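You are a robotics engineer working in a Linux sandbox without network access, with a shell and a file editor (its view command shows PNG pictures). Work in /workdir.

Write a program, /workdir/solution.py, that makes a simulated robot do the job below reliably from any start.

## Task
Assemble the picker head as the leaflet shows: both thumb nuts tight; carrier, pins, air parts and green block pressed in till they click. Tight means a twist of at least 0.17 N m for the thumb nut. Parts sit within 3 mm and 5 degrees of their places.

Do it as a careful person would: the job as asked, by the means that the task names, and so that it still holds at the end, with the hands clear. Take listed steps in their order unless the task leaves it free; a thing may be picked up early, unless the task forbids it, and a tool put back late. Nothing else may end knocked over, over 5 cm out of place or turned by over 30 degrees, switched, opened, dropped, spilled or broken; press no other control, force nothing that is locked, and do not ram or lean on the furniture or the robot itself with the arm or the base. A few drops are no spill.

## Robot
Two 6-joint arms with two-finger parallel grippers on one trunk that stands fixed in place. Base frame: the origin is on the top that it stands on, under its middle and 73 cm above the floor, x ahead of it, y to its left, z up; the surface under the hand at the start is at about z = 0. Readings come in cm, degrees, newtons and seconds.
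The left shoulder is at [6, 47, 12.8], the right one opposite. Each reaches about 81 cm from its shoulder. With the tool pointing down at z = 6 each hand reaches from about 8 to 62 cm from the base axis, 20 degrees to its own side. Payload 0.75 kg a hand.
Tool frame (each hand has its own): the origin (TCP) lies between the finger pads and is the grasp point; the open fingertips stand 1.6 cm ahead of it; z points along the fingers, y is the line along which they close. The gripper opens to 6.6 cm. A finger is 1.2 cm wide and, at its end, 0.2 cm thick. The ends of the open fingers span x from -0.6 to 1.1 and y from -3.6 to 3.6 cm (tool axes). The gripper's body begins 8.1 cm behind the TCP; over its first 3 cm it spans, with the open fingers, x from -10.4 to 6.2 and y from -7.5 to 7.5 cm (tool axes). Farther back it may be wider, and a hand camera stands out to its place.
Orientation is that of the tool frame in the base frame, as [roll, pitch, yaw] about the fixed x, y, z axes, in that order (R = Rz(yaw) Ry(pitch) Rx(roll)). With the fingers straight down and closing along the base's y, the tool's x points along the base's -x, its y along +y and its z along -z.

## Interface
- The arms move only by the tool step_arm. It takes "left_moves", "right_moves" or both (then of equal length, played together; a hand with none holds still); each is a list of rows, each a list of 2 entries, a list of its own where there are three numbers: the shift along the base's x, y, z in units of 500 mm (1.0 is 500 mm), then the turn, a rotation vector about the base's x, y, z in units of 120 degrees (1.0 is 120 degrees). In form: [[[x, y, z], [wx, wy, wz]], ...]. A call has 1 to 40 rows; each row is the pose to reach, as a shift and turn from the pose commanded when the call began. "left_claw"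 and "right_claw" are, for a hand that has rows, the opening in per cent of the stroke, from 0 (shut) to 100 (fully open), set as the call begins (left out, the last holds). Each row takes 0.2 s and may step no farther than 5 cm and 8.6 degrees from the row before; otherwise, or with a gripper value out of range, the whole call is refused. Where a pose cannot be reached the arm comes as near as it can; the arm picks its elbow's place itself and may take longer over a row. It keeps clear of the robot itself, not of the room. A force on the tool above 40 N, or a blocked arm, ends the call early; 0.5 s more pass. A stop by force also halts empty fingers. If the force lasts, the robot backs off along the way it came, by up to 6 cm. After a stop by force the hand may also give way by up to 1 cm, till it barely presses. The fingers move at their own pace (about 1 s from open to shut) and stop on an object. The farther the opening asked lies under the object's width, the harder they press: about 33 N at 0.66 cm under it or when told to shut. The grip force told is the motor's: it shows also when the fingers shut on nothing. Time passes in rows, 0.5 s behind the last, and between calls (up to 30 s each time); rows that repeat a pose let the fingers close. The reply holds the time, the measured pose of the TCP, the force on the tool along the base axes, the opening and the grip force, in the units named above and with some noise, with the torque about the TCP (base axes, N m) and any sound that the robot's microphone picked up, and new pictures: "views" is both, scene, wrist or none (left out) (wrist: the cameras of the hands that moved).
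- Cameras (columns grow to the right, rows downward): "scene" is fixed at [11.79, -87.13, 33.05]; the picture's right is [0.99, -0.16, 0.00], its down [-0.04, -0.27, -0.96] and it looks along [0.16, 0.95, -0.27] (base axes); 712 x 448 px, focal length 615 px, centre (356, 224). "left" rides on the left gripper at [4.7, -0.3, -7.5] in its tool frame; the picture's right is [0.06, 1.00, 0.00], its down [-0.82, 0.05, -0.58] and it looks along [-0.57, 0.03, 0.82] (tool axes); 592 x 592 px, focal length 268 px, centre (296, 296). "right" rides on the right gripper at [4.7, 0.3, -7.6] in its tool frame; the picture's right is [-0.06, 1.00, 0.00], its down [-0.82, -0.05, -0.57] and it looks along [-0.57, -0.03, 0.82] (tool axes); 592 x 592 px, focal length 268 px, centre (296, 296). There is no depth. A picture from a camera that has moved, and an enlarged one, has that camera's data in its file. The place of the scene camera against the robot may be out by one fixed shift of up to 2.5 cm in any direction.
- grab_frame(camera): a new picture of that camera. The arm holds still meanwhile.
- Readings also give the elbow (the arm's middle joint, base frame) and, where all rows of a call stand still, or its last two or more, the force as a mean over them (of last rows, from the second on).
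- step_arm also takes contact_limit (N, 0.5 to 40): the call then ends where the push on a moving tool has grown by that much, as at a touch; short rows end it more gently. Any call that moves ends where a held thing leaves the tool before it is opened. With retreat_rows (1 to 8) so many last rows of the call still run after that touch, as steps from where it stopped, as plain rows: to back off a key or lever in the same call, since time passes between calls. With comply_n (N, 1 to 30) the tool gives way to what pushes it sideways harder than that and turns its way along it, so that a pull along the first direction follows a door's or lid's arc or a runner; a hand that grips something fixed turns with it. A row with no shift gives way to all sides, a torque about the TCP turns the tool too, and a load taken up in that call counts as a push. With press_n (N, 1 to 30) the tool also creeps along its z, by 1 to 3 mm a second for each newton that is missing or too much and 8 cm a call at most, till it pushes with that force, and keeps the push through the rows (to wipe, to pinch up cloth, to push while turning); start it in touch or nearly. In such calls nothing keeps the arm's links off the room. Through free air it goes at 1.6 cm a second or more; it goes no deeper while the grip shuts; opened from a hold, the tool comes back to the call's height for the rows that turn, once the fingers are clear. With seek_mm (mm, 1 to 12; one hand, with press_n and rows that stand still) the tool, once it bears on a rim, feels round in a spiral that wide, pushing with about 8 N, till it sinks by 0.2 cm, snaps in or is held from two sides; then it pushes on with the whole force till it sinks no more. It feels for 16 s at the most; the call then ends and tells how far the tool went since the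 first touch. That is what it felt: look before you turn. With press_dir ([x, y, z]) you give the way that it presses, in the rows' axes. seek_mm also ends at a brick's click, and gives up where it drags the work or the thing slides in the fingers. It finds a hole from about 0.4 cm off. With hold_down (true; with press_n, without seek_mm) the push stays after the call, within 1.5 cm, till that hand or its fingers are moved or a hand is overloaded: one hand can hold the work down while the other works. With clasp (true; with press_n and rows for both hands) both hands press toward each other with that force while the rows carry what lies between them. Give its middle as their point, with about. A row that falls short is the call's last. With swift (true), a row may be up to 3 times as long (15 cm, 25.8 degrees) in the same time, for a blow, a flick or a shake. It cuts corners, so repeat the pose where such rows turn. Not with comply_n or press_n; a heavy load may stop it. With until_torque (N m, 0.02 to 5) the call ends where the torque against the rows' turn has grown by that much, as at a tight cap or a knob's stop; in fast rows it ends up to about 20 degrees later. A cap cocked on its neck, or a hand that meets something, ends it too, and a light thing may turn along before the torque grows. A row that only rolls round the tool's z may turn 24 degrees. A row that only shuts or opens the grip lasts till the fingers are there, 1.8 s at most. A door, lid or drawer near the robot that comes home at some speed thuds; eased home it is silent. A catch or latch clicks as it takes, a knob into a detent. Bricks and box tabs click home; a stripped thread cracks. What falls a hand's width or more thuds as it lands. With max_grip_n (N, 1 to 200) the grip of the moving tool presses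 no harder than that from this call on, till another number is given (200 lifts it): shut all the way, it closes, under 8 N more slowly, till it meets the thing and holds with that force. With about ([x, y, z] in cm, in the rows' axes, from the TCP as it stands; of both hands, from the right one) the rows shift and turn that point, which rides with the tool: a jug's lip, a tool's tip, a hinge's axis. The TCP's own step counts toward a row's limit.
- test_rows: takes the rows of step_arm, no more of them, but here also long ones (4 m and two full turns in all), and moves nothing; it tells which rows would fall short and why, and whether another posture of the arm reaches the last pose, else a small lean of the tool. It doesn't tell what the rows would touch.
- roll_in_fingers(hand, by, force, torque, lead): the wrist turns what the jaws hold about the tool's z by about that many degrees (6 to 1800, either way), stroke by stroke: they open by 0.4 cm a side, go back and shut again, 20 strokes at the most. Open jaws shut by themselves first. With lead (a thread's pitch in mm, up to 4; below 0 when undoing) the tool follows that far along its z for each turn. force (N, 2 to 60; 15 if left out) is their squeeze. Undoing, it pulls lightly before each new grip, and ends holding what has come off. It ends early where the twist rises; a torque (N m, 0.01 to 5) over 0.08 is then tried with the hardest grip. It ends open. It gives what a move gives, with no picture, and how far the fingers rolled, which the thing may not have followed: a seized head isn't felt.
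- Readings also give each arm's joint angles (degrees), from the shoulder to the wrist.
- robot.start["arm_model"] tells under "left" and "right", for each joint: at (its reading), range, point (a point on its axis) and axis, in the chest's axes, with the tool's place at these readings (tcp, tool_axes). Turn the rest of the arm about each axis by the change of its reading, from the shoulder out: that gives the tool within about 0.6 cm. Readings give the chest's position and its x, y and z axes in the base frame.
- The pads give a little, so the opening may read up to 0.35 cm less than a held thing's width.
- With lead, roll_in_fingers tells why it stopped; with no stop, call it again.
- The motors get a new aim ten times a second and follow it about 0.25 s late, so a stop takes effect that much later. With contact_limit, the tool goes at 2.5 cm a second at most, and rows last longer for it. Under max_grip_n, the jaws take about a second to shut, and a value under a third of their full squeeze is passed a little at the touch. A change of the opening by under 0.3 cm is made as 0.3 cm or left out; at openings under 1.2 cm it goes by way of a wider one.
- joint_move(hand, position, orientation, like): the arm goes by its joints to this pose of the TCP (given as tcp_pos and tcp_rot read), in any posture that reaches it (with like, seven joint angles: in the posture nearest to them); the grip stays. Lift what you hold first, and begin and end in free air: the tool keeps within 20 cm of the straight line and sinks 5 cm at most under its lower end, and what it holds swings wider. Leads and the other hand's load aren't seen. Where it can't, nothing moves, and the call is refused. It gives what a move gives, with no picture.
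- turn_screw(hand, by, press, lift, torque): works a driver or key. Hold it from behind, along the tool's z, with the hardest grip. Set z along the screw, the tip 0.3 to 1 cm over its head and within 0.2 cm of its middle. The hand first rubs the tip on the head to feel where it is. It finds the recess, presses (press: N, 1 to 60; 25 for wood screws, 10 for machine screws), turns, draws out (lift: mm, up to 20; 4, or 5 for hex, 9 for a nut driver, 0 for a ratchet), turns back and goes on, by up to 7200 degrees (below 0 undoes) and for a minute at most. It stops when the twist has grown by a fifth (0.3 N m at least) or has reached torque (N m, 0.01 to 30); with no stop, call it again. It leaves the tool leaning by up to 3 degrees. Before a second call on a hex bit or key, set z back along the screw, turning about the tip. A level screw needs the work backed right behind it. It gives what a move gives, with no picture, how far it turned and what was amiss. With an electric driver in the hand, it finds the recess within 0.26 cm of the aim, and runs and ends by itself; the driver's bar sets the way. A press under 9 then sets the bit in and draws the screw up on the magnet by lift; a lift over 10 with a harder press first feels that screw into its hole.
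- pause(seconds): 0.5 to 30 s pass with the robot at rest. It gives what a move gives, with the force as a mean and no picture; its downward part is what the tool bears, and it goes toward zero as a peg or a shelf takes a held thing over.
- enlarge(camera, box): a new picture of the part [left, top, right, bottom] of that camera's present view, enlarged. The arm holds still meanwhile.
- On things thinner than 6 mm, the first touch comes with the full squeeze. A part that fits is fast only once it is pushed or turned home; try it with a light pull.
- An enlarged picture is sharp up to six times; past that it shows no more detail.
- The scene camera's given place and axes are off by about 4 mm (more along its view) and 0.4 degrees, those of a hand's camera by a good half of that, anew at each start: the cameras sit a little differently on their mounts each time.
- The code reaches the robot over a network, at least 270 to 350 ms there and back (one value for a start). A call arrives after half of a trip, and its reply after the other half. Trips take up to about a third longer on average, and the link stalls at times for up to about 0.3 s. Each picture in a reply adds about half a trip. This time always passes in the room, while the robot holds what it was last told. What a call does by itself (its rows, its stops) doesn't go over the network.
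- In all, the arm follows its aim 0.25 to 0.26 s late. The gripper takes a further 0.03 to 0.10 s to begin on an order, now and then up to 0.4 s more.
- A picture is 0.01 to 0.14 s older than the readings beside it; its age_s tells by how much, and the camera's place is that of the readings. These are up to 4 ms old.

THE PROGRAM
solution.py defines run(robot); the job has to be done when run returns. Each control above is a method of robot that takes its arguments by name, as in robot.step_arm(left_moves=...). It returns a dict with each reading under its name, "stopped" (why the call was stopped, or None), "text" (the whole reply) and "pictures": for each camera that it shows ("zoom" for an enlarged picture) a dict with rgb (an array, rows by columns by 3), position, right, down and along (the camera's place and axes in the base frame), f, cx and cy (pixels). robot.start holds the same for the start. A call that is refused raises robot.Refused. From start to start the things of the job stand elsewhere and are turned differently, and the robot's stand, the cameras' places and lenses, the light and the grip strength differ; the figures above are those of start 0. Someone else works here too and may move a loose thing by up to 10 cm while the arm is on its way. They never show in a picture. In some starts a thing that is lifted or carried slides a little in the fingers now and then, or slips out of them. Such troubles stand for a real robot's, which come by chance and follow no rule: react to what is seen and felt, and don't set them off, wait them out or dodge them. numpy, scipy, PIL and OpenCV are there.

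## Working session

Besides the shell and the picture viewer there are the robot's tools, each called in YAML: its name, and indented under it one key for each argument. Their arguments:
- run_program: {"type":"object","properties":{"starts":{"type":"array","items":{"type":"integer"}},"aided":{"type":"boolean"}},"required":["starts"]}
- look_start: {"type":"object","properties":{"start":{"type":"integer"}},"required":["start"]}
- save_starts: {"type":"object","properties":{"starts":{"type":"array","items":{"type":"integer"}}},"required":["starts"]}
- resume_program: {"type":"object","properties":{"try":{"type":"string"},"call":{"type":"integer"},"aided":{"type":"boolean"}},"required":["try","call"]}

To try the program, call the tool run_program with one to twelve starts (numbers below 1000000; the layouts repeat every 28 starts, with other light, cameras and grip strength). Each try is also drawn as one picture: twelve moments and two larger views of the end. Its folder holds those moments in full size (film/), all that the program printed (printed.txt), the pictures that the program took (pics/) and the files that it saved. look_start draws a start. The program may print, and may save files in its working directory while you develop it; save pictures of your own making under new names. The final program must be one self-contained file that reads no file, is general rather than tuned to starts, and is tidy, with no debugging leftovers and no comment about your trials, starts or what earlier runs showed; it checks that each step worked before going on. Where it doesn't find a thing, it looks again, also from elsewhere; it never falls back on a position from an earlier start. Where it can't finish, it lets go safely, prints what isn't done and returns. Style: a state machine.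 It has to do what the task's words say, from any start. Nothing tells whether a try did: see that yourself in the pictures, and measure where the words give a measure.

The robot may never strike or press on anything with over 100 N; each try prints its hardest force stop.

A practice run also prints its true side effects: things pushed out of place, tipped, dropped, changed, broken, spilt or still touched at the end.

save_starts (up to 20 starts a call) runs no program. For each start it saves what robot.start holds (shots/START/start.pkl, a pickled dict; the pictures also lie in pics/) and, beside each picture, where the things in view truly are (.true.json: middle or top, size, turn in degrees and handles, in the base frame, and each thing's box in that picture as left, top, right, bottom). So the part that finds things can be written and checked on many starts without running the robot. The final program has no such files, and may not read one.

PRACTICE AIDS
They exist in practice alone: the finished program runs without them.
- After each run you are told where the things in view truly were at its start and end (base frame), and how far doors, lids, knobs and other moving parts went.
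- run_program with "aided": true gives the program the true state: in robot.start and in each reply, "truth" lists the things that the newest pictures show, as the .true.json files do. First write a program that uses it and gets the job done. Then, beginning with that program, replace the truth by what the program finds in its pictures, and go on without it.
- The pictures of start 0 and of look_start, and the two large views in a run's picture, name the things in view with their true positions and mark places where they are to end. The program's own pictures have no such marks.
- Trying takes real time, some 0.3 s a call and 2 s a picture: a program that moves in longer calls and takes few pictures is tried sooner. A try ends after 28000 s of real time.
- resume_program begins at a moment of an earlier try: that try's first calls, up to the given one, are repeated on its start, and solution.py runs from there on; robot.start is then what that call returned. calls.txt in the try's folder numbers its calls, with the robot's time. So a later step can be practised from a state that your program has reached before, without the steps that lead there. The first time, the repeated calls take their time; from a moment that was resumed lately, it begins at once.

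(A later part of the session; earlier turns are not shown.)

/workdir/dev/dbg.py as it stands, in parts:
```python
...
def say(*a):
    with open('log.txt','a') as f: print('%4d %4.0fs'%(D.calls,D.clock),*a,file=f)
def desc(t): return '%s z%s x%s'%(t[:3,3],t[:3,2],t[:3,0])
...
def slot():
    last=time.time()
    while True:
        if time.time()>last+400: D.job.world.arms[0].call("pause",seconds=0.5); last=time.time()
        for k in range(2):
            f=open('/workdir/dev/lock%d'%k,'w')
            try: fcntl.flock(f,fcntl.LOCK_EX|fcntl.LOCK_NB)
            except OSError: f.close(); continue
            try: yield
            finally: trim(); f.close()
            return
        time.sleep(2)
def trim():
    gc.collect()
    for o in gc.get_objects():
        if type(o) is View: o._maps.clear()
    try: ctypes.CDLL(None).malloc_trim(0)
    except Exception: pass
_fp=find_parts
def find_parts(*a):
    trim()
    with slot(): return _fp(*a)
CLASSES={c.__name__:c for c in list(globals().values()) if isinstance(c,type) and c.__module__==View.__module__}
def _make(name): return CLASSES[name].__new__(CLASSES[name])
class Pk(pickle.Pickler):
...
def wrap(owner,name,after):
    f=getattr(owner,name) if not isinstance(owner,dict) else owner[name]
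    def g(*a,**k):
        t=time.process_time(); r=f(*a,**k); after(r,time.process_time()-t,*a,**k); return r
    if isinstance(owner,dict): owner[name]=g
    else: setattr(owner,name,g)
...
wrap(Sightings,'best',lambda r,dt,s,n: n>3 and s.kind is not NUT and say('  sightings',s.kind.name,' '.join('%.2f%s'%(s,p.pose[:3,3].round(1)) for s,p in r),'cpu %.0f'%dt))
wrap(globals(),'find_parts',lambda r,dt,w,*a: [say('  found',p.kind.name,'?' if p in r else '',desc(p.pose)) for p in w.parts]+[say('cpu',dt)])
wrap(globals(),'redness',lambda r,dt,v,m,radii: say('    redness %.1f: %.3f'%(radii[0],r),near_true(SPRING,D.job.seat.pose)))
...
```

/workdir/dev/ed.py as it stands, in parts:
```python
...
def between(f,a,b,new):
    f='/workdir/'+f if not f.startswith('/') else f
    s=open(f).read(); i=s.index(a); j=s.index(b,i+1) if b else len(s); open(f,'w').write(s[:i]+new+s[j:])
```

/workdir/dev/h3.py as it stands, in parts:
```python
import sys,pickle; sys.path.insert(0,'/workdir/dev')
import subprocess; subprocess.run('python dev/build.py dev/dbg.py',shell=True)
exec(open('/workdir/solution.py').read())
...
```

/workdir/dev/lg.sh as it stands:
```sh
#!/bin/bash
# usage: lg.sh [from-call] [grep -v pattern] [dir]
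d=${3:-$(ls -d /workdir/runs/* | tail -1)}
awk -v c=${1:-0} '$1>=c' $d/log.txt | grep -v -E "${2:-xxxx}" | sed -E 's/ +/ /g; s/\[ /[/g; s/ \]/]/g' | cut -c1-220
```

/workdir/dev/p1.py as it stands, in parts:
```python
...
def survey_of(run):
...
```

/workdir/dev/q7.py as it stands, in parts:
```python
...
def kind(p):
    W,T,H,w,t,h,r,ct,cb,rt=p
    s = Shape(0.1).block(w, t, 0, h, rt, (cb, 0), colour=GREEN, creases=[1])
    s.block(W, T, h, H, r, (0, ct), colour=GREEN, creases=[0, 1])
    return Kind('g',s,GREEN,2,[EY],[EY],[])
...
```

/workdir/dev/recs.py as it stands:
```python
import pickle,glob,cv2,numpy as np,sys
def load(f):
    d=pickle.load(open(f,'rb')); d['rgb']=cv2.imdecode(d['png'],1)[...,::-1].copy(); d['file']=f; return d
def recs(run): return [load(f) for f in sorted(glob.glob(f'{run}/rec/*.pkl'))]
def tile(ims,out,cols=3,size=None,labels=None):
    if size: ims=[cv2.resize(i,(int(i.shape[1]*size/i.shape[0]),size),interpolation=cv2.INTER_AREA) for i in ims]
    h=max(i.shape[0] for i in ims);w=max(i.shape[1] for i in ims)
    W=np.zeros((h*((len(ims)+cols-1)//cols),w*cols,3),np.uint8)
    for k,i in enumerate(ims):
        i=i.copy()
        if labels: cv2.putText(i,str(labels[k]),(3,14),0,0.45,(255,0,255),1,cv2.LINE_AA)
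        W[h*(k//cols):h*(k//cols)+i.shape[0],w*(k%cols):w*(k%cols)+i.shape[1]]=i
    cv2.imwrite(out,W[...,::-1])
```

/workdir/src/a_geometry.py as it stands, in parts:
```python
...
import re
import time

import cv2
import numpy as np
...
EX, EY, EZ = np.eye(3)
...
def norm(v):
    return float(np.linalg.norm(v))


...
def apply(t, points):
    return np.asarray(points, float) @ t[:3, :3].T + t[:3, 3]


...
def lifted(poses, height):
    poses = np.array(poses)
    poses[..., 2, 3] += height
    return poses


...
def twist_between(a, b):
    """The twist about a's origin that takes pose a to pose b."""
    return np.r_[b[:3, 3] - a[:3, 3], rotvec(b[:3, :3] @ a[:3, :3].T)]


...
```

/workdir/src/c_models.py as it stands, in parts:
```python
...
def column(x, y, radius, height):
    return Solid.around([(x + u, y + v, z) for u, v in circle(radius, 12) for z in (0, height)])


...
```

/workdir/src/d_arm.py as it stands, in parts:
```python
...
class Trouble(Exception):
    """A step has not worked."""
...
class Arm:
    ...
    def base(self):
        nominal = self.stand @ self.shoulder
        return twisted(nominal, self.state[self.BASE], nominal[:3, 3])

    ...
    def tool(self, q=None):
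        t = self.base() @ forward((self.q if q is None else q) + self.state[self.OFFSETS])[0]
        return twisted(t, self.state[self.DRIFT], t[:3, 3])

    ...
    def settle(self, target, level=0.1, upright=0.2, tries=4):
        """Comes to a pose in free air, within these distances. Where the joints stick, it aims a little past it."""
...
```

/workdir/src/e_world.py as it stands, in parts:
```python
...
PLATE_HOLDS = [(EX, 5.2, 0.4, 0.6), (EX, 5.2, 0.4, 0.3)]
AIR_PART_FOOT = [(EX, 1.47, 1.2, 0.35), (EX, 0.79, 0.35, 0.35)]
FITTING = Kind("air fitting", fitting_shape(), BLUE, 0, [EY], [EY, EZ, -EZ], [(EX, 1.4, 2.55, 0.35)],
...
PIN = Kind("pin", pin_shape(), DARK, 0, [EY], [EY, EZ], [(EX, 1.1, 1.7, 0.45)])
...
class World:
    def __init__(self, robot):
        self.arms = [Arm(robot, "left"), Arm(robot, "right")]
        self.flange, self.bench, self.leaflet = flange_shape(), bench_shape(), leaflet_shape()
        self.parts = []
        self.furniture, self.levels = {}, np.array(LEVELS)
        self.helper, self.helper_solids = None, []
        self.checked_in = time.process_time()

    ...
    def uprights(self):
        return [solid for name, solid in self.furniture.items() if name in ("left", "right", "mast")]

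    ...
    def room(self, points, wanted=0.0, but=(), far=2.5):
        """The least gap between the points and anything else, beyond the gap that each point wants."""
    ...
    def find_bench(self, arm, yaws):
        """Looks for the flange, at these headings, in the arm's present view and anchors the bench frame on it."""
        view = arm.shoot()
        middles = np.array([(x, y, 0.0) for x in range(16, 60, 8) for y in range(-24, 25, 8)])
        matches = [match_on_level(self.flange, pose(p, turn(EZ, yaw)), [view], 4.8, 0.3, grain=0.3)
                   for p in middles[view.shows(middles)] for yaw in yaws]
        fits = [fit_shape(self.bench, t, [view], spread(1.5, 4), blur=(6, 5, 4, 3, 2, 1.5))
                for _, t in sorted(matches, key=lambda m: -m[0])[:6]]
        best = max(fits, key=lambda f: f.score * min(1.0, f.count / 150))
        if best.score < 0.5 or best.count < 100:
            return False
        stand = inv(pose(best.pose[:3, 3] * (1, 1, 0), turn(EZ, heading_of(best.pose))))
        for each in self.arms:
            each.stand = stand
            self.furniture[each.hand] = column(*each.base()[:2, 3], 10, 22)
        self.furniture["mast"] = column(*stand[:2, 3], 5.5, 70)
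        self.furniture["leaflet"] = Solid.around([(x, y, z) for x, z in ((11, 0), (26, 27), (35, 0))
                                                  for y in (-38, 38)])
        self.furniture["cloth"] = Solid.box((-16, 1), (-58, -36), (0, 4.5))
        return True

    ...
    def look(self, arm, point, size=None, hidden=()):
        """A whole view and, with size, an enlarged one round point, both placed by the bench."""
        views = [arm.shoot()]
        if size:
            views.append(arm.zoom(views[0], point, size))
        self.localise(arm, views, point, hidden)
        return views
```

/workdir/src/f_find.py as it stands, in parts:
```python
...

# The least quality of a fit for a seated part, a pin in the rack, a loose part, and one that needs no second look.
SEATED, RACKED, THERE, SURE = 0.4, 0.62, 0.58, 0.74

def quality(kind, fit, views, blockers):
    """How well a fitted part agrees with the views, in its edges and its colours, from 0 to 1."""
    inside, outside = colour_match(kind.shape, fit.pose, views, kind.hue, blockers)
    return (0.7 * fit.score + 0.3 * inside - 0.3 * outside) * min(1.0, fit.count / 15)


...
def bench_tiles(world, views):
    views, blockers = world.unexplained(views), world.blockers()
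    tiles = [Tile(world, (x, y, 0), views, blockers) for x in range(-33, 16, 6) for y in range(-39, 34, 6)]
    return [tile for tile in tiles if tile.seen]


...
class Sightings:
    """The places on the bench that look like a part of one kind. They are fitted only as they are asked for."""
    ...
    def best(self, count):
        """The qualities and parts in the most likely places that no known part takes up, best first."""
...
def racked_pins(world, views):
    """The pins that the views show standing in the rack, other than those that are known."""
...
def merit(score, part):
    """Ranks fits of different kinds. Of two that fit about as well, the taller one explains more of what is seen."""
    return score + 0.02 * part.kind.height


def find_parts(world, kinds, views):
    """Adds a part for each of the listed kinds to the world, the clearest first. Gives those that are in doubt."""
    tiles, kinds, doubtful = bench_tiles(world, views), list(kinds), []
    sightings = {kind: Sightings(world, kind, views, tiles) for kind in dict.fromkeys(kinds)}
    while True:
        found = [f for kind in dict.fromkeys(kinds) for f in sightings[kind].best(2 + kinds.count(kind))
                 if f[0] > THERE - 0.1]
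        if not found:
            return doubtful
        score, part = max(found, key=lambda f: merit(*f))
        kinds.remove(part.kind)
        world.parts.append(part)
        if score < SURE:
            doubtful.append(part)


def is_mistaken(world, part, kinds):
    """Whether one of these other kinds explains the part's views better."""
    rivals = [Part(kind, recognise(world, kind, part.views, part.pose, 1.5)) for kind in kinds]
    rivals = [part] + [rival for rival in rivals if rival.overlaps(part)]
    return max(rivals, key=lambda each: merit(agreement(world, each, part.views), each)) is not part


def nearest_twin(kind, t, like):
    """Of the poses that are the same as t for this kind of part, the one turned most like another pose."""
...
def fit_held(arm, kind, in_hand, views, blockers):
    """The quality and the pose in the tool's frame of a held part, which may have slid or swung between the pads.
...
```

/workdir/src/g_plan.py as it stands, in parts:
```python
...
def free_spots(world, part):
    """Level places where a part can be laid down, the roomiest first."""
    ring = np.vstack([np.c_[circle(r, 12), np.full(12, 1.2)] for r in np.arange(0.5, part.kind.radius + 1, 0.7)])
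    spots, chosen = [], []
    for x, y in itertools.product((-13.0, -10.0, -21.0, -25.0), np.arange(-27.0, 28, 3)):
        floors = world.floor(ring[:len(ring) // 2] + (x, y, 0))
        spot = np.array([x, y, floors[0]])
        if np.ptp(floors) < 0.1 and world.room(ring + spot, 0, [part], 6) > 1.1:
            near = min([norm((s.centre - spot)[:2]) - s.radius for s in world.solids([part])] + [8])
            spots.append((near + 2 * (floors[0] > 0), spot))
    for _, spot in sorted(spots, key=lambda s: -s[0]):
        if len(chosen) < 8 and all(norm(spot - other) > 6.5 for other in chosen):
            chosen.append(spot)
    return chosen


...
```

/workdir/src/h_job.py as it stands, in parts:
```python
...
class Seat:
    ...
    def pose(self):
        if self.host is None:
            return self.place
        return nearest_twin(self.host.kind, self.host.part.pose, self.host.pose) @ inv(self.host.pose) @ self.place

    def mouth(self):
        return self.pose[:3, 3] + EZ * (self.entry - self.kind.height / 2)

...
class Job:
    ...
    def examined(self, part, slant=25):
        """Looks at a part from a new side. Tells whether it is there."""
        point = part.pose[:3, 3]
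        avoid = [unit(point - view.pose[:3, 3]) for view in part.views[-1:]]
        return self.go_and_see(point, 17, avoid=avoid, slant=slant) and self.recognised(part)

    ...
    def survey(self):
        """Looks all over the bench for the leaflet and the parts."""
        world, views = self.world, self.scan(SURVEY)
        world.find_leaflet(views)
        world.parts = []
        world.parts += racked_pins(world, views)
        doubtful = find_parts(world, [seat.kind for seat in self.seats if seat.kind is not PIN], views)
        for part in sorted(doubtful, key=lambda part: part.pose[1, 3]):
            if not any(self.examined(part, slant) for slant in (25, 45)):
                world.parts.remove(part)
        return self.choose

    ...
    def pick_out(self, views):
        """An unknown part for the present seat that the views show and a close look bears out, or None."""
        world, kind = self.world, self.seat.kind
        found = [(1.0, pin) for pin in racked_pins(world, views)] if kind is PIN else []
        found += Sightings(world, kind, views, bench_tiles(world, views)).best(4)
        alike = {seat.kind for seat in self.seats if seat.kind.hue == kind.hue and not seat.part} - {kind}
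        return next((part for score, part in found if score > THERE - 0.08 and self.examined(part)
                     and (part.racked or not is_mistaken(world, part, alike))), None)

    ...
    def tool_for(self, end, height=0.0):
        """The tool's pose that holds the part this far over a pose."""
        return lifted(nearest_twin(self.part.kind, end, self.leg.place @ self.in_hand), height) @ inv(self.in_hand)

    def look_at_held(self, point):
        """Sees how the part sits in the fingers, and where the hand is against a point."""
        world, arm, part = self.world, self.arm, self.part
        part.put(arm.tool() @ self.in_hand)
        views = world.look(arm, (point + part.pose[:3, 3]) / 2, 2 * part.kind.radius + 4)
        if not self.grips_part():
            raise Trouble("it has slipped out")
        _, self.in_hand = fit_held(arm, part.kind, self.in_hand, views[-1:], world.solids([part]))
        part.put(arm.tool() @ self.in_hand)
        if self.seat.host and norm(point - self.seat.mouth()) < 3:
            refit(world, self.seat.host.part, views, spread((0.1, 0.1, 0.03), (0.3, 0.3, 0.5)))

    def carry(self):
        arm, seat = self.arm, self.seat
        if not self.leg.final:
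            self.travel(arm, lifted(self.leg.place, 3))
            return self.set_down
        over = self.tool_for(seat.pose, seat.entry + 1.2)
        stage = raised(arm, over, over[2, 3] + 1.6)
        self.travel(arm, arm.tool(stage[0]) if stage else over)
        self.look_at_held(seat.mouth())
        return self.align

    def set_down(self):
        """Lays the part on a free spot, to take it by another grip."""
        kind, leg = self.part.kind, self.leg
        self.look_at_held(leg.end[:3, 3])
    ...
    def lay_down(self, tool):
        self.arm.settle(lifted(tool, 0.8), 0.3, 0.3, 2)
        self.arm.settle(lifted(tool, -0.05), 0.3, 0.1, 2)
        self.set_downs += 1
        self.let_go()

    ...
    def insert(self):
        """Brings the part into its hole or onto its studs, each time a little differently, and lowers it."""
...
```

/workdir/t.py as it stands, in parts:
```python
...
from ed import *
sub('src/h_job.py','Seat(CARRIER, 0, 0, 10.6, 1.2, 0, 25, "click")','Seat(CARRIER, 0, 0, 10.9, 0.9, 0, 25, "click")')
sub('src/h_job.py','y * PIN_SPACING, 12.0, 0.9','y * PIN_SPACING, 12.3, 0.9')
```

```bash
cd /workdir; cat > /tmp/e.py <<'EOF'
import sys; sys.path.insert(0,'/workdir/dev'); from ed import *
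e,f,g,h='src/e_world.py','src/f_find.py','src/g_plan.py','src/h_job.py'
sub(e,'(EX, 0.79, 0.35, 0.35)]','(EX, 0.79, 0.22, 0.35)]')
sub(e,'''        self.parts = []
        self.furniture''','''        self.parts, self.cluttered = [], []
        self.furniture''')
sub(e,'if name in ("left", "right", "mast")]','if name not in ("leaflet", "cloth")]')
sub(e,'''            self.furniture[each.hand] = column(*each.base()[:2, 3], 10, 22)
''','''            self.furniture[each.hand] = column(*each.base()[:2, 3], 10, 22)
            self.furniture[each.hand + " foot"] = column(*apply(each.base(), -13 * EX)[:2], 9, 8)
''')
between(f,'def find_parts','def is_mistaken','''def find_parts(world, kinds, views):
    """Adds a part for each of the listed kinds to the world, the clearest first, and yields those that are in doubt.

    Where the caller takes one out of the world again, the next best place is tried.
    """
    tiles, tried = bench_tiles(world, views), []
    sightings = {kind: Sightings(world, kind, views, tiles) for kind in dict.fromkeys(kinds)}
    for attempt, least in enumerate((THERE - 0.1, THERE, THERE)):
        doubtful = []
        while True:
            missing = Counter(kinds) - Counter(part.kind for part in world.parts)
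            found = [f for kind, count in missing.items() for f in sightings[kind].best(2 + count + attempt)
                     if f[0] > least and f[1] not in tried]
            if not found:
                break
            score, part = max(found, key=lambda f: merit(*f))
            world.parts.append(part)
            if score < SURE or len(part.views) < 2:
                doubtful.append(part)
        tried += doubtful
        yield from sorted(doubtful, key=lambda part: part.pose[1, 3])


''')
sub('src/a_geometry.py','import time\n','import time\nfrom collections import Counter\n')
sub(h,'''        doubtful = find_parts(world, [seat.kind for seat in self.seats if seat.kind is not PIN], views)
        for part in sorted(doubtful, key=lambda part: part.pose[1, 3]):
''','''        for part in find_parts(world, [seat.kind for seat in self.seats if seat.kind is not PIN], views):
''')
sub(h,'if score > THERE - 0.08 and self.examined(part)','if score > THERE - 0.13 and self.examined(part)')
sub(g,'''        if np.ptp(floors) < 0.1 and world.room(ring + spot, 0, [part], 6) > 1.1:
''','''        shunned = any(norm((spot - other)[:2]) < 6 for other in world.cluttered)
        if np.ptp(floors) < 0.1 and not shunned and world.room(ring + spot, 0, [part], 6) > 1.1:
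''')
sub(h,'''        self.arm.settle(lifted(tool, 0.8), 0.3, 0.3, 2)
        self.arm.settle(lifted(tool, -0.05), 0.3, 0.1, 2)
        self.set_downs += 1
''','''        """Lowers the part and lets go, unless it meets something too early. That spot is shunned from then on."""
        arm, cluttered = self.arm, self.world.cluttered
        for height, slack in ((0.8, 0.3), (-0.05, 0.1)):
            arm.settle(lifted(tool, height), 0.3, slack, 2)
            if arm.tool()[2, 3] > tool[2, 3] + height + 0.65 and len(cluttered) < 3:
                cluttered.append(apply(tool, self.in_hand[:3, 3]))
                raise Trouble("something lies where it was to be laid down")
        self.set_downs += 1
''')
sub(h,'''        """Sees how the part sits in the fingers, and where the hand is against a point."""
''','''        """Sees how the part sits in the fingers, and where the hand is against a point. Gives the fit's quality."""
''')
sub(h,'        _, self.in_hand = fit_held(','        score, self.in_hand = fit_held(')
sub(h,'''(0.3, 0.3, 0.5)))

    def carry''','''(0.3, 0.3, 0.5)))
        return score

    def carry''')
sub(h,'''            self.look_at_held(seat.mouth())
            change = twist_between(before, self.tool_for(seat.pose))
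            if norm(change[:3]) < 0.15 and norm(change[3:]) < 0.03:
                break
        return self.insert
''','''            score = self.look_at_held(seat.mouth())
            change = twist_between(before, self.tool_for(seat.pose))
            if norm(change[:3]) < 0.15 and norm(change[3:]) < 0.03:
                break
        return self.lay_aside if score < HELD and self.set_downs < 4 else self.insert
''')
sub(f,'''# The least quality of a fit for a seated part, a pin in the rack, a loose part, and one that needs no second look.
SEATED, RACKED, THERE, SURE = 0.4, 0.62, 0.58, 0.74''','''# The least quality of a fit for a part that is seated, held, in the rack or loose, and for one beyond doubt.
SEATED, HELD, RACKED, THERE, SURE = 0.4, 0.47, 0.62, 0.58, 0.74''')
d='dev/dbg.py'
sub(d,'''    trim()
    with slot(): return _fp(*a)
''','''    g=_fp(*a)
    while True:
        trim()
        with slot(): p=next(g,None)
        if p is None: break
        say('  doubt',p.kind.name,desc(p.pose),len(p.views))
        yield p
    for p in a[0].parts: say('  found',p.kind.name,desc(p.pose),len(p.views))
''')
s=open('/workdir/dev/dbg.py').read()
s='\n'.join(l for l in s.split('\n') if not l.startswith("wrap(globals(),'find_parts'")); open('/workdir/dev/dbg.py','w').write(s)
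EOF
python /tmp/e.py; python dev/build.py dev/dbg.py; awk 'length>120' src/*.py; grep -n "def base" -A3 src/d_arm.py; grep -n "shoulder =" -B3 -A3 src/d_arm.py; grep -n "def slot" -A16 dev/dbg.py
```

```text
2848 lines
106:    def base(self):
107-        nominal = self.stand @ self.shoulder
108-        return twisted(nominal, self.state[self.BASE], nominal[:3, 3])
109-
62-    def __init__(self, robot, hand):
63-        self.robot, self.hand = robot, hand
64-        self.side = 1 if hand == "left" else -1
65:        self.shoulder = pose((6.0, 47.0 * self.side, 12.8))
66-        self.stand = np.eye(4)
67-        self.state = np.zeros(24)
68-        self.covariance = block_diag(np.diag(np.radians([1.5, 2, 2, 3, 2, 2]) ** 2), spread(0.25, 0.25),
37:def slot():
38-    last=time.time()
39-    while True:
40-        if time.time()>last+400: D.job.world.arms[0].call("pause",seconds=0.5); last=time.time()
41-        for k in range(2):
42-            f=open('/workdir/dev/lock%d'%k,'w')
43-            try: fcntl.flock(f,fcntl.LOCK_EX|fcntl.LOCK_NB)
44-            except OSError: f.close(); continue
45-            try: yield
46-            finally: trim(); f.close()
47-            return
48-        time.sleep(2)
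49-def trim():
50-    gc.collect()
51-    for o in gc.get_objects():
52-        if type(o) is View: o._maps.clear()
53-    try: ctypes.CDLL(None).malloc_trim(0)
```

```bash
cd /workdir; cat > /tmp/s2.py <<'EOF'
exec(open('/workdir/dev/p1.py').read())
job,views,_=survey_of('051_start93'); w=job.world; w.cluttered=[]
w.parts=[]; w.parts+=racked_pins(w,views)
t0=time.time()
for p in _fp(w,[s.kind for s in job.seats if s.kind is not PIN],views):
    print('doubt',p.kind.name,p.pose[:3,3].round(1),len(p.views),'%.0f'%(time.time()-t0))
    if p.pose[0,3]<-30 or p.pose[1,3]<-33: w.parts.remove(p)
for p in w.parts: print(p.kind.name,p.pose[:3,3].round(1),len(p.views))
print(time.time()-t0)
for a in w.arms: print(apply(a.base(),-13*EX))
EOF
python /tmp/s2.py; rm -f dev/cache/051_start93.pkl
```

```text
Traceback (most recent call last):
  File "/tmp/s2.py", line 2, in <module>
    job,views,_=survey_of('051_start93'); w=job.world; w.cluttered=[]
    ^^^^^^^^^^^
ValueError: not enough values to unpack (expected 3, got 2)
```

```bash
cd /workdir; sed -i 's/job,views,_=survey_of/job,views=survey_of/' /tmp/s2.py; python /tmp/s2.py; rm -f dev/cache/051_start93.pkl; df -h /workdir | tail -1
```

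```text
doubt air fitting [ -6.5 -25.4   1.5] 3 117
doubt thumb nut [-21.3   9.4   0.8] 3 117
doubt pin carrier [-37.9  31.5   2.4] 1 117
pin [  6.  -17.    3.5] 0
pin [  6.  -20.    3.5] 0
pin [  6.  -23.    3.5] 0
pin [  6.  -26.    3.5] 0
spring [-22.    1.5   1.1] 3
cylinder block [-15.3  20.2   3.1] 2
green block [-12.2 -22.9   1.6] 3
piston [-9.2  7.8  3.5] 3
end plate [-3.1 21.5  2.1] 3
thumb nut [-15.1  -7.    1.6] 3
insulating plate [ 5.3 21.5  2. ] 3
code reader [  4.3 -30.    3.4] 3
air fitting [ -6.5 -25.4   1.5] 3
thumb nut [-21.3   9.4   0.8] 3
pin carrier [-11. -16.   2.] 3
120.7262670993805
[-39.4   38.09  12.86]
[-39.81 -55.89  12.83]
/dev/vda        252G   19G   64G  23% /
```

```bash
cd /workdir; grep -n "FAILED" runs/051_start{95,98,101,88}/log.txt | cut -c1-170; sh dev/lg.sh 100 'localise|agree|found' runs/051_start98 | awk '$1<140' | cut -c1-170 | grep -A40 -m1 "ALIGN"
```

```text
runs/051_start95/log.txt:683: 517 1259s FAILED 1 'it is not where it was' -> search
runs/051_start98/log.txt:191: 125  325s FAILED 1 Trouble('it does not click') -> recover
runs/051_start98/log.txt:508: 343  755s FAILED 1 Trouble('stopped in row 6 (left hand): the held thing left the tool; the commanded pose is now the measured one') -> reco
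runs/051_start101/log.txt:602: 417  890s FAILED 1 Trouble('stopped in row 8 (right hand): the held thing left the tool; the commanded pose is now the measured one') -> re
runs/051_start88/log.txt:397: 263  598s FAILED 1 'it is not where it was' -> search
 105 294s ALIGN air silencer 
 106 298s slide r [-3.43 -8.53 6.92] err [0.2 -0.14 0. -0.19 0.35 -0.15] F [-4. -4. -3.] TRUE-est [0.01 0.14 -0.09] tilt 1 yaw 77.0
 107 300s slide r [-3.43 -8.53 6.92] err [0.08 -0.03 0.37 0.1 -0.22 -0.23] F [-1. -3. -2.] TRUE-est [0.01 0.13 -0.17] tilt 1 yaw 77.0
 109 300s held 0.84 change [-0.01 -0.01 0.08 -0.17 -0.72 0.02] cpu 0.3
 109 300s miss [0.09 0.02 2. 0.8 0.05 0.] TRUE-est [0.01 0.08 -0.07] tilt 1 yaw 77.0
 109 300s INSERT air silencer 
 110 303s slide r [-3.43 -8.58 6.53] err [0. -0.1 -0.24 -0.34 0.27 0.11] F [-4. -5. -3.] TRUE-est [0.01 0.11 0.01] tilt 0 yaw 78.0
 111 305s slide r [-3.43 -8.58 6.53] err [0.17 0.02 0.15 0.31 -0.11 -0.18] F [-5. -4. -1.] TRUE-est [0.02 0.07 0.01] tilt 1 yaw 77.0
 112 307s slide r [-3.43 -8.58 6.53] err [0.16 -0.06 0.09 -0.01 -0.09 -0.13] F [-3. -3. -0.] TRUE-est [-0.06 0.06 -0.03] tilt 0 yaw 77.0
 113 309s slide r [-3.43 -8.58 6.53] err [0.13 -0.03 -0.32 -0.37 0.34 -0.22] F [-4. -4. -3.] TRUE-est [-0.02 0.04 -0.02] tilt 0 yaw 77.0
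 114 311s slide r [-3.43 -8.58 6.53] err [0.06 0.12 0.04 0.03 0.07 -0.18] F [2. 1. -0.] TRUE-est [-0.06 0.08 0.02] tilt 1 yaw 77.0
 115 313s slide r [-3.43 -8.58 5.68] err [0.06 0.31 0.55 0.91 -0.1 -0.24] F [1. -1. 8.] TRUE-est [0.04 0.06 -0.05] tilt 1 yaw 77.0
 115 313s PRESS air silencer 
 116 314s push 4 miss [0.08 0.38 0.98 1.14 -0.16 0.] F [2. -1. 10.] TRUE-est [0.02 0.02 -0.05] tilt 1 yaw 77.0
 117 316s push 8 miss [0.1 0.4 0.97 1.44 -0.12 -0.] F [-1. -3. 13.] TRUE-est [0. 0.1 -0.04] tilt 0 yaw 77.0
 118 317s push 12 miss [0.09 0.41 0.97 1.48 -0.23 0.] F [2. -1. 17.] TRUE-est [0.01 0.09 -0.04] tilt 0 yaw 77.0
 119 318s push 16 miss [0.09 0.41 0.94 1.62 -0.06 0.] F [1. -1. 22.] TRUE-est [0.01 0.09 -0.01] tilt 0 yaw 77.0
 120 320s push 20 miss [0.1 0.42 0.93 1.75 -0.4 0.] F [-1. -3. 25.] TRUE-est [0. 0.08 -0.] tilt 0 yaw 77.0
 121 321s push 24 miss [0.04 0.42 0.87 1.65 -0.43 -0.] F [-2. -6. 28.] TRUE-est [0.06 0.08 0.06] tilt 1 yaw 77.0
 122 323s push 28 miss [0.06 0.42 0.72 1.6 -0.59 0.] F [2. -2. 34.] TRUE-est [0.04 0.08 0.21] tilt 2 yaw 76.0
 125 325s held 0.78 change [-0.22 0.01 -0.17 1.46 0.68 0.63] cpu 0.4
 125 325s miss [0.07 0.44 0.93 1.16 -1.12 -0.] TRUE-est [0.03 0.06 -0.] tilt 2 yaw 76.0
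 125 325s FAILED 1 Trouble('it does not click') -> recover
 125 325s RECOVER air silencer 
 127 330s slide r [-3.45 -8.21 7.38] err [-0. -0.06 0.08 -0.17 0.18 -0.35] F [-4. -5. -2.] TRUE-est [0.02 0.05 -0.06] tilt 1 yaw 76.0
 129 330s held 0.85 change [0.01 -0. -0.02 0.08 0.37 0.04] cpu 0.5
 129 330s miss [-0.02 0.32 2.49 0.61 -0.83 0.] TRUE-est [0.02 0.08 0.04] tilt 1 yaw 76.0
 129 330s PLAN air silencer 
 129 330s leg air silencer right cost 2.1 final 1 pick [-3.46 -8.29 7.45] z[-0.18 0.77 -0.62] x[0.17 -0.59 -0.78] open 6.6 place [-4.31 -8.19 4.96] z[0.68 0.38 -0.62] x[-
 129 330s CARRY air silencer 
 132 340s held 0.83 change [0.03 0. -0.06 0.22 -0.34 -0.31] cpu 0.5
 132 340s miss [-0.22 -0.03 3.61 -0.14 -0.62 -0.] TRUE-est [0.12 0.03 -0.08] tilt 1 yaw 1.0
 132 340s ALIGN air silencer 
 133 344s slide r [-4.25 -8.17 6.68] err [-0.06 0.1 0.08 0.15 -0.06 -0.22] F [-1. -2. -2.] TRUE-est [0.06 0. -0.07] tilt 1 yaw 1.0
 135 344s held 0.83 change [-0.01 -0.01 0.05 0.07 -0.04 0.21] cpu 0.4
 135 344s miss [-0.01 0.13 1.78 0.24 -0.11 -0.] TRUE-est [0.01 0.07 0.05] tilt 1 yaw 1.0
 135 344s INSERT air silencer 
 136 348s slide r [-4.29 -8.18 6.25] err [0.04 0.05 -0.05 -0.03 0.07 -0.39] F [-1. -6. -1.] TRUE-est [0.06 0.06 0.01] tilt 0 yaw 1.0
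 137 350s slide r [-4.29 -8.18 5.4] err [0.04 0.1 0.4 0.07 -0.44 0.07] F [-4. -4. 10.] TRUE-est [0.05 -0. 0.01] tilt 0 yaw 1.0
 137 350s PRESS air silencer 
 138 351s push 4 miss [0.05 0.12 0.82 0.18 -0.49 -0.] F [-5. -4. 13.] TRUE-est [0.05 0.08 0.01] tilt 0 yaw 1.0
```

run_program:
  starts: [121,118,112,113,117,120,125,128]
  aided: true

```text
start 121: the program ran to its end; ended at 1939 s after 799 calls; force stops 0; side effects: none; picture: runs/052_start121/film.png
truly, at the start (base frame, cm): insulating plate middle [37.8, 30.5, 2.0], turned -90.0 degrees; cylinder block middle [17.2, 29.2, 3.1], turned -153.0 degrees; return spring middle [10.4, 10.5, 1.1], turned 65.0 degrees; brass piston middle [23.3, 16.8, 3.5], turned -19.0 degrees; end plate middle [29.4, 30.5, 2.0], turned -90.0 degrees; code reader middle [36.8, -21.0, 3.4], turned -27.0 degrees; thumb nut middle [11.1, 18.3, 0.8], turned -68.0 degrees; thumb nut middle [17.4, 2.0, 1.6], turned -7.0 degrees; pin carrier middle [21.5, -7.0, 2.0], turned -90.0 degrees; gripper pin middle [38.5, -8.0, 3.6], turned -90.0 degrees; gripper pin middle [38.5, -11.0, 3.6], turned -90.0 degrees; gripper pin middle [38.5, -14.0, 3.6], turned -90.0 degrees; gripper pin middle [38.5, -17.0, 3.6], turned -90.0 degrees; air fitting middle [26.1, -16.4, 1.5], turned -31.0 degrees; air silencer middle [42.3, -17.0, 1.4], turned 93.0 degrees; terminal block middle [20.3, -13.9, 1.6], turned -48.0 degrees
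truly, at the end (base frame, cm): insulating plate middle [32.5, 9.0, 3.0], turned -90.0 degrees; cylinder block middle [32.5, 9.0, 5.7], turned 90.0 degrees; brass piston middle [32.5, 9.0, 9.1], turned 171.0 degrees; end plate middle [32.6, 9.0, 8.4], turned -90.0 degrees; code reader middle [35.1, 17.3, 4.0], turned -90.0 degrees; thumb nut middle [32.5, 13.5, 9.6], turned -130.0 degrees; thumb nut middle [32.5, 4.5, 9.6], turned 2.0 degrees; pin carrier middle [32.5, 9.0, 12.0], turned 90.0 degrees; gripper pin middle [31.3, 10.2, 14.6], turned -120.0 degrees; gripper pin middle [33.8, 7.7, 14.5], turned -121.0 degrees; gripper pin middle [31.3, 7.7, 14.5], turned -45.0 degrees; gripper pin middle [33.8, 10.2, 14.6], turned -44.0 degrees; air fitting middle [28.9, 16.8, 3.5], turned -42.0 degrees; air silencer middle [28.9, 1.2, 3.5], turned -166.0 degrees; terminal block middle [35.0, 0.8, 3.3], turned -90.0 degrees; yellow towel middle [24.5, -37.6, 2.7], its own corners [[16.9, -30.6, 0.7], [25.3, -39.8, 0.3], [30.8, -49.4, 0.3], [19.0, -33.6, 2.7]], 21% lying open
thumb nut: something lies where it was to be laid down
The picker head is assembled.

start 118: the program ran to its end; ended at 1973 s after 810 calls; force stops 0; side effects: none; picture: runs/052_start118/film.png
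truly, at the start (base frame, cm): insulating plate middle [37.8, 25.5, 2.0], turned -90.0 degrees; cylinder block middle [15.4, 23.6, 3.0], turned -168.0 degrees; return spring middle [13.2, -1.5, 1.1], turned 89.0 degrees; brass piston middle [20.7, 3.1, 3.5], turned 113.0 degrees; end plate middle [29.4, 25.5, 2.0], turned -90.0 degrees; code reader middle [16.2, -21.3, 3.4], turned 46.0 degrees; thumb nut middle [8.3, 6.9, 0.8], turned 98.0 degrees; thumb nut middle [29.2, -25.7, 1.6], turned -166.0 degrees; pin carrier middle [13.7, -11.4, 1.5], turned 68.0 degrees; gripper pin middle [38.5, -13.0, 3.6], turned -90.0 degrees; gripper pin middle [38.5, -16.0, 3.6], turned -90.0 degrees; gripper pin middle [38.5, -19.0, 3.6], turned -90.0 degrees; gripper pin middle [38.5, -22.0, 3.6], turned -90.0 degrees; air fitting middle [38.2, -10.1, 1.5], turned -109.0 degrees; air silencer middle [35.4, -21.8, 1.5], turned 38.0 degrees; terminal block middle [23.7, -25.3, 1.6], turned 165.0 degrees
truly, at the end (base frame, cm): insulating plate middle [32.5, 4.0, 3.0], turned 90.0 degrees; cylinder block middle [32.5, 4.0, 5.7], turned -90.0 degrees; brass piston middle [32.5, 4.0, 9.1], turned -38.0 degrees; end plate middle [32.5, 3.9, 8.4], turned -90.0 degrees; code reader middle [35.1, 12.2, 4.0], turned -90.0 degrees; thumb nut middle [32.5, 8.5, 9.6], turned 34.0 degrees; thumb nut middle [32.5, -0.5, 9.6], turned 110.0 degrees; pin carrier middle [32.5, 4.0, 12.0], turned 180.0 degrees; gripper pin middle [33.7, 5.2, 14.5], turned -106.0 degrees; gripper pin middle [31.2, 5.2, 14.5], turned -151.0 degrees; gripper pin middle [33.7, 2.7, 14.6], turned 0.0 degrees; gripper pin middle [31.2, 2.7, 14.5], turned -120.0 degrees; air fitting middle [28.9, 11.8, 3.5],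 turned 104.0 degrees; air silencer middle [28.9, -3.8, 3.5], turned -180.0 degrees; terminal block middle [35.1, -4.2, 3.3], turned -90.0 degrees; yellow towel middle [24.5, -42.6, 2.7], its own corners [[16.9, -35.6, 0.7], [25.3, -44.8, 0.3], [30.8, -54.4, 0.3], [19.0, -38.6, 2.7]], 21% lying open
air silencer: the fingers missed it
thumb nut: it is not where it was
The picker head is assembled.

start 112: the program ran to its end; ended at 1880 s after 761 calls; force stops 0; side effects: none; picture: runs/052_start112/film.png
truly, at the start (base frame, cm): insulating plate middle [42.8, 20.5, 2.0], turned -90.0 degrees; cylinder block middle [26.0, 20.5, 3.1], turned -90.0 degrees; return spring middle [19.1, 12.5, 1.4], turned 94.0 degrees; brass piston middle [13.1, 16.5, 2.7], turned 37.0 degrees; end plate middle [34.4, 20.5, 2.0], turned -90.0 degrees; code reader middle [50.4, -23.1, 1.2], turned -169.0 degrees; thumb nut middle [15.9, 0.5, 0.8], turned 173.0 degrees; thumb nut middle [43.2, -14.2, 1.6], turned -136.0 degrees; pin carrier middle [19.4, -23.5, 1.5], turned -24.0 degrees; gripper pin middle [43.5, -18.0, 3.6], turned -90.0 degrees; gripper pin middle [43.5, -21.0, 3.6], turned -90.0 degrees; gripper pin middle [43.5, -24.0, 3.6], turned -90.0 degrees; gripper pin middle [43.5, -27.0, 3.6], turned -90.0 degrees; air fitting middle [30.7, -28.9, 1.5], turned -115.0 degrees; air silencer middle [26.3, -34.6, 0.7], turned -118.0 degrees; terminal block middle [31.8, -22.2, 1.6], turned 1.0 degrees
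truly, at the end (base frame, cm): insulating plate middle [37.4, -1.0, 3.0], turned 90.0 degrees; cylinder block middle [37.5, -1.0, 5.7], turned 90.0 degrees; brass piston middle [37.5, -1.0, 9.1], turned -76.0 degrees; end plate middle [37.5, -0.9, 8.4], turned 90.0 degrees; code reader middle [40.1, 7.2, 4.0], turned 90.0 degrees; thumb nut middle [37.5, 3.5, 9.6], turned 128.0 degrees; thumb nut middle [37.5, -5.5, 9.6], turned -174.0 degrees; pin carrier middle [37.5, -1.0, 12.0], turned -90.0 degrees; gripper pin middle [36.2, 0.2, 14.6], turned -152.0 degrees; gripper pin middle [38.7, -2.3, 14.5], turned 2.0 degrees; gripper pin middle [36.2, -2.2, 14.5], turned -121.0 degrees; gripper pin middle [38.7, 0.2, 14.6], turned -61.0 degrees; air fitting middle [33.9, 6.8, 3.5], turned 91.0 degrees; air silencer middle [33.9, -8.8, 3.5], turned -122.0 degrees; terminal block middle [40.0, -9.2, 3.3], turned -90.0 degrees; yellow towel middle [29.5, -47.5, 2.7], its own corners [[21.9, -40.5, 0.7], [30.3, -49.8, 0.3], [35.8, -59.4, 0.3], [24.0, -43.6, 2.8]], 21% lying open
The picker head is assembled.

start 113: the program ran to its end; ended at 1939 s after 788 calls; force stops 0; side effects: none; picture: runs/052_start113/film.png
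truly, at the start (base frame, cm): insulating plate middle [37.8, 30.5, 2.0], turned -90.0 degrees; cylinder block middle [21.0, 30.5, 3.1], turned -90.0 degrees; return spring middle [7.3, 3.4, 1.1], turned 7.0 degrees; brass piston middle [18.1, 7.3, 3.5], turned 90.0 degrees; end plate middle [29.4, 30.5, 2.0], turned -90.0 degrees; code reader middle [47.2, -19.6, 1.2], turned 3.0 degrees; thumb nut middle [13.1, 20.8, 0.8], turned 100.0 degrees; thumb nut middle [16.5, -13.6, 1.6], turned -24.0 degrees; pin carrier middle [25.4, -13.8, 2.0], turned -65.0 degrees; gripper pin middle [38.5, -8.0, 3.6], turned -90.0 degrees; gripper pin middle [38.5, -11.0, 3.6], turned -90.0 degrees; gripper pin middle [38.5, -14.0, 3.6], turned -90.0 degrees; gripper pin middle [38.5, -17.0, 3.6], turned -90.0 degrees; air fitting middle [22.1, -20.9, 1.5], turned 137.0 degrees; air silencer middle [18.4, -21.6, 1.5], turned -160.0 degrees; terminal block middle [14.3, -2.6, 1.1], turned 180.0 degrees
truly, at the end (base frame, cm): insulating plate middle [32.5, 9.0, 3.0], turned 90.0 degrees; cylinder block middle [32.5, 9.1, 5.7], turned 90.0 degrees; brass piston middle [32.4, 9.1, 9.1], turned 115.0 degrees; end plate middle [32.5, 9.1, 8.4], turned -89.0 degrees; code reader middle [35.1, 17.2, 4.0], turned -90.0 degrees; thumb nut middle [32.5, 13.5, 9.6], turned 161.0 degrees; thumb nut middle [32.5, 4.5, 9.6], turned -161.0 degrees; pin carrier middle [32.4, 9.1, 12.1], turned 90.0 degrees; gripper pin middle [33.7, 10.2, 14.6], turned -106.0 degrees; gripper pin middle [31.2, 10.3, 14.6], turned -120.0 degrees; gripper pin middle [33.7, 7.8, 14.5], turned -120.0 degrees; gripper pin middle [31.2, 7.8, 14.5], turned -120.0 degrees; air fitting middle [28.9, 16.8, 3.5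], turned 122.0 degrees; air silencer middle [28.9, 1.2, 3.5], turned -178.0 degrees; terminal block middle [35.0, 0.8, 3.3], turned -90.0 degrees; yellow towel middle [24.5, -37.6, 2.7], its own corners [[16.9, -30.6, 0.7], [25.3, -39.8, 0.3], [30.8, -49.4, 0.3], [19.0, -33.6, 2.7]], 21% lying open
pin carrier: it is not where it was
The picker head is assembled.

start 117: the program ran to its end; ended at 2092 s after 895 calls; force stops 1, the hardest at 40 N; side effects: none; picture: runs/052_start117/film.png
truly, at the start (base frame, cm): insulating plate middle [42.8, 20.5, 2.0], turned -90.0 degrees; cylinder block middle [26.0, 20.5, 3.1], turned -90.0 degrees; return spring middle [18.1, 14.1, 1.1], turned -88.0 degrees; brass piston middle [13.0, 1.9, 2.7], turned -64.0 degrees; end plate middle [34.4, 20.5, 2.0], turned -90.0 degrees; code reader middle [24.5, -9.0, 3.4], turned 63.0 degrees; thumb nut middle [18.0, -2.7, 0.8], turned 123.0 degrees; thumb nut middle [19.6, -15.6, 1.1], turned 134.0 degrees; pin carrier middle [29.1, -20.7, 2.0], turned -54.0 degrees; gripper pin middle [43.5, -18.0, 3.6], turned -90.0 degrees; gripper pin middle [43.5, -21.0, 3.6], turned -90.0 degrees; gripper pin middle [43.5, -24.0, 3.6], turned -90.0 degrees; gripper pin middle [43.5, -27.0, 3.6], turned -90.0 degrees; air fitting middle [32.9, -13.7, 1.5], turned -18.0 degrees; air silencer middle [35.0, -33.3, 0.8], turned 142.0 degrees; terminal block middle [38.8, -30.2, 1.6], turned 10.0 degrees
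truly, at the end (base frame, cm): insulating plate middle [37.4, -0.9, 3.0], turned 90.0 degrees; cylinder block middle [37.5, -1.0, 5.7], turned 90.0 degrees; brass piston middle [37.4, -1.0, 9.1], turned -125.0 degrees; end plate middle [37.5, -1.0, 8.4], turned 90.0 degrees; code reader middle [40.2, 7.3, 4.0], turned 90.0 degrees; thumb nut middle [37.5, -5.4, 9.6], turned 76.0 degrees; thumb nut middle [37.5, 3.6, 9.6], turned 4.0 degrees; pin carrier middle [37.4, -1.0, 12.0], turned 90.0 degrees; gripper pin middle [36.2, 0.3, 14.6], turned -164.0 degrees; gripper pin middle [38.7, -2.2, 14.5], turned 0.0 degrees; gripper pin middle [36.2, -2.2, 14.5], turned -123.0 degrees; gripper pin middle [38.7, 0.3, 14.5], turned 86.0 degrees; air fitting middle [33.9, 6.9, 3.5], turned 90.0 degrees; air silencer middle [33.9, -8.7, 3.5], turned 59.0 degrees; terminal block middle [40.1, -9.1, 3.3], turned -89.0 degrees; yellow towel middle [29.5, -47.6, 2.7], its own corners [[21.9, -40.6, 0.7], [30.3, -49.8, 0.3], [35.8, -59.4, 0.3], [24.0, -43.6, 2.7]], 21% lying open
pin: it does not click
pin: it had to be laid aside
pin: the fingers missed it
The picker head is assembled.

start 120: the program ran to its end; ended at 1910 s after 784 calls; force stops 0; side effects: none; picture: runs/052_start120/film.png
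truly, at the start (base frame, cm): insulating plate middle [37.8, 30.5, 2.0], turned -90.0 degrees; cylinder block middle [21.0, 30.5, 3.1], turned -90.0 degrees; return spring middle [13.4, 12.2, 1.1], turned 93.0 degrees; brass piston middle [9.0, 27.1, 1.0], turned 90.0 degrees; end plate middle [29.4, 30.5, 2.0], turned -90.0 degrees; code reader middle [34.8, -9.3, 3.4], turned -59.0 degrees; thumb nut middle [17.1, 3.9, 1.6], turned -161.0 degrees; thumb nut middle [25.7, -17.1, 1.6], turned -9.0 degrees; pin carrier middle [14.6, -10.8, 1.5], turned 98.0 degrees; gripper pin middle [38.5, -8.0, 3.6], turned -90.0 degrees; gripper pin middle [38.5, -11.0, 3.6], turned -90.0 degrees; gripper pin middle [38.5, -14.0, 3.6], turned -90.0 degrees; gripper pin middle [38.5, -17.0, 3.6], turned -90.0 degrees; air fitting middle [24.7, -6.9, 1.5], turned 28.0 degrees; air silencer middle [30.7, -24.1, 0.7], turned 77.0 degrees; terminal block middle [43.5, -20.7, 1.2], turned 29.0 degrees
truly, at the end (base frame, cm): insulating plate middle [32.5, 9.0, 3.0], turned 90.0 degrees; cylinder block middle [32.5, 8.9, 5.7], turned 90.0 degrees; brass piston middle [32.5, 9.0, 9.1], turned 154.0 degrees; end plate middle [32.4, 9.0, 8.4], turned -90.0 degrees; code reader middle [35.1, 17.2, 4.0], turned -90.0 degrees; thumb nut middle [32.5, 4.5, 9.6], turned -179.0 degrees; thumb nut middle [32.5, 13.5, 9.6], turned 75.0 degrees; pin carrier middle [32.5, 8.9, 12.0], turned 0.0 degrees; gripper pin middle [33.7, 10.1, 14.6], turned -105.0 degrees; gripper pin middle [31.2, 10.1, 14.6], turned -134.0 degrees; gripper pin middle [33.7, 7.6, 14.5], turned -122.0 degrees; gripper pin middle [31.2, 7.6, 14.5], turned -122.0 degrees; air fitting middle [28.9, 16.8, 3.5], turned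 133.0 degrees; air silencer middle [28.9, 1.2, 3.5], turned -105.0 degrees; terminal block middle [35.1, 0.8, 3.3], turned -90.0 degrees; yellow towel middle [24.5, -37.6, 2.7], its own corners [[16.9, -30.5, 0.7], [25.3, -39.8, 0.3], [30.8, -49.4, 0.3], [19.0, -33.6, 2.7]], 21% lying open
The picker head is assembled.

start 125: the program ran to its end; ended at 2008 s after 798 calls; force stops 0; side effects: none; picture: runs/052_start125/film.png
truly, at the start (base frame, cm): insulating plate middle [47.8, 15.5, 2.0], turned -90.0 degrees; cylinder block middle [24.7, -12.5, 2.9], turned 94.0 degrees; return spring middle [33.3, 5.8, 1.9], turned -5.0 degrees; brass piston middle [19.0, 7.7, 1.0], turned -83.0 degrees; end plate middle [39.4, 15.5, 2.0], turned -90.0 degrees; code reader middle [26.9, -32.2, 3.4], turned 167.0 degrees; thumb nut middle [17.0, -0.1, 0.8], turned -42.0 degrees; thumb nut middle [36.7, -35.9, 1.6], turned 30.0 degrees; pin carrier middle [29.2, -24.6, 2.0], turned -44.0 degrees; gripper pin middle [48.5, -23.0, 3.6], turned -90.0 degrees; gripper pin middle [48.5, -26.0, 3.6], turned -90.0 degrees; gripper pin middle [48.5, -29.0, 3.6], turned -90.0 degrees; gripper pin middle [48.5, -32.0, 3.6], turned -90.0 degrees; air fitting middle [45.3, -20.9, 1.5], turned 9.0 degrees; air silencer middle [49.7, -34.9, 1.5], turned -110.0 degrees; terminal block middle [35.8, -27.2, 1.6], turned 139.0 degrees
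truly, at the end (base frame, cm): insulating plate middle [42.5, -6.0, 3.0], turned -90.0 degrees; cylinder block middle [42.5, -6.0, 5.7], turned -90.0 degrees; brass piston middle [42.5, -6.0, 9.1], turned -29.0 degrees; end plate middle [42.5, -6.0, 8.4], turned -90.0 degrees; code reader middle [45.1, 2.2, 4.0], turned 90.0 degrees; thumb nut middle [42.5, -1.5, 9.6], turned -174.0 degrees; thumb nut middle [42.5, -10.5, 9.6], turned -61.0 degrees; pin carrier middle [42.5, -6.0, 12.0], turned -180.0 degrees; gripper pin middle [41.2, -4.8, 14.5], turned -119.0 degrees; gripper pin middle [43.7, -7.3, 14.5], turned 1.0 degrees; gripper pin middle [41.3, -7.2, 14.6], turned -104.0 degrees; gripper pin middle [43.8, -4.8, 14.5], turned -75.0 degrees; air fitting middle [38.9, 1.8, 3.5], turned -40.0 degrees; air silencer middle [38.9, -13.8, 3.5], turned 59.0 degrees; terminal block middle [45.0, -14.2, 3.3], turned -90.0 degrees; yellow towel middle [34.5, -52.5, 2.7], its own corners [[26.9, -45.5, 0.7], [35.3, -54.8, 0.3], [40.8, -64.4, 0.3], [29.0, -48.6, 2.7]], 21% lying open
The picker head is assembled.

start 128: the program ran to its end; ended at 1944 s after 785 calls; force stops 0; side effects: none; picture: runs/052_start128/film.png
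truly, at the start (base frame, cm): insulating plate middle [47.8, 15.5, 2.0], turned -90.0 degrees; cylinder block middle [23.9, 12.6, 2.9], turned -39.0 degrees; return spring middle [31.9, -3.8, 1.9], turned -85.0 degrees; brass piston middle [24.3, 3.2, 2.7], turned -154.0 degrees; end plate middle [39.4, 15.5, 2.0], turned -90.0 degrees; code reader middle [44.3, -36.3, 3.4], turned -178.0 degrees; thumb nut middle [19.2, -6.4, 0.8], turned 169.0 degrees; thumb nut middle [43.1, -19.0, 1.6], turned -3.0 degrees; pin carrier middle [24.4, -24.7, 1.2], turned -134.0 degrees; gripper pin middle [48.5, -23.0, 3.6], turned -90.0 degrees; gripper pin middle [48.5, -26.0, 3.6], turned -90.0 degrees; gripper pin middle [48.5, -29.0, 3.6], turned -90.0 degrees; gripper pin middle [48.5, -32.0, 3.6], turned -90.0 degrees; air fitting middle [32.0, -23.5, 1.5], turned -80.0 degrees; air silencer middle [53.2, -36.2, 1.1], turned 84.0 degrees; terminal block middle [36.0, -28.3, 1.6], turned -68.0 degrees
truly, at the end (base frame, cm): insulating plate middle [42.5, -5.9, 3.0], turned -90.0 degrees; cylinder block middle [42.5, -6.0, 5.7], turned 90.0 degrees; brass piston middle [42.5, -6.0, 9.1], turned 103.0 degrees; end plate middle [42.5, -6.0, 8.4], turned 90.0 degrees; code reader middle [45.2, 2.2, 4.0], turned -90.0 degrees; thumb nut middle [42.5, -1.5, 9.6], turned -36.0 degrees; thumb nut middle [42.5, -10.5, 9.6], turned 164.0 degrees; pin carrier middle [42.5, -6.0, 12.0], turned 90.0 degrees; gripper pin middle [41.2, -4.8, 14.6], turned -119.0 degrees; gripper pin middle [43.7, -7.3, 14.5], turned -15.0 degrees; gripper pin middle [41.2, -7.3, 14.6], turned -45.0 degrees; gripper pin middle [43.7, -4.8, 14.6], turned -77.0 degrees; air fitting middle [38.9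, 1.8, 3.5], turned 94.0 degrees; air silencer middle [38.9, -13.8, 3.5], turned 179.0 degrees; terminal block middle [45.1, -14.2, 3.3], turned -90.0 degrees; yellow towel middle [34.5, -52.6, 2.7], its own corners [[26.9, -45.6, 0.7], [35.3, -54.8, 0.3], [40.8, -64.4, 0.3], [29.0, -48.6, 2.7]], 21% lying open
The picker head is assembled.
```

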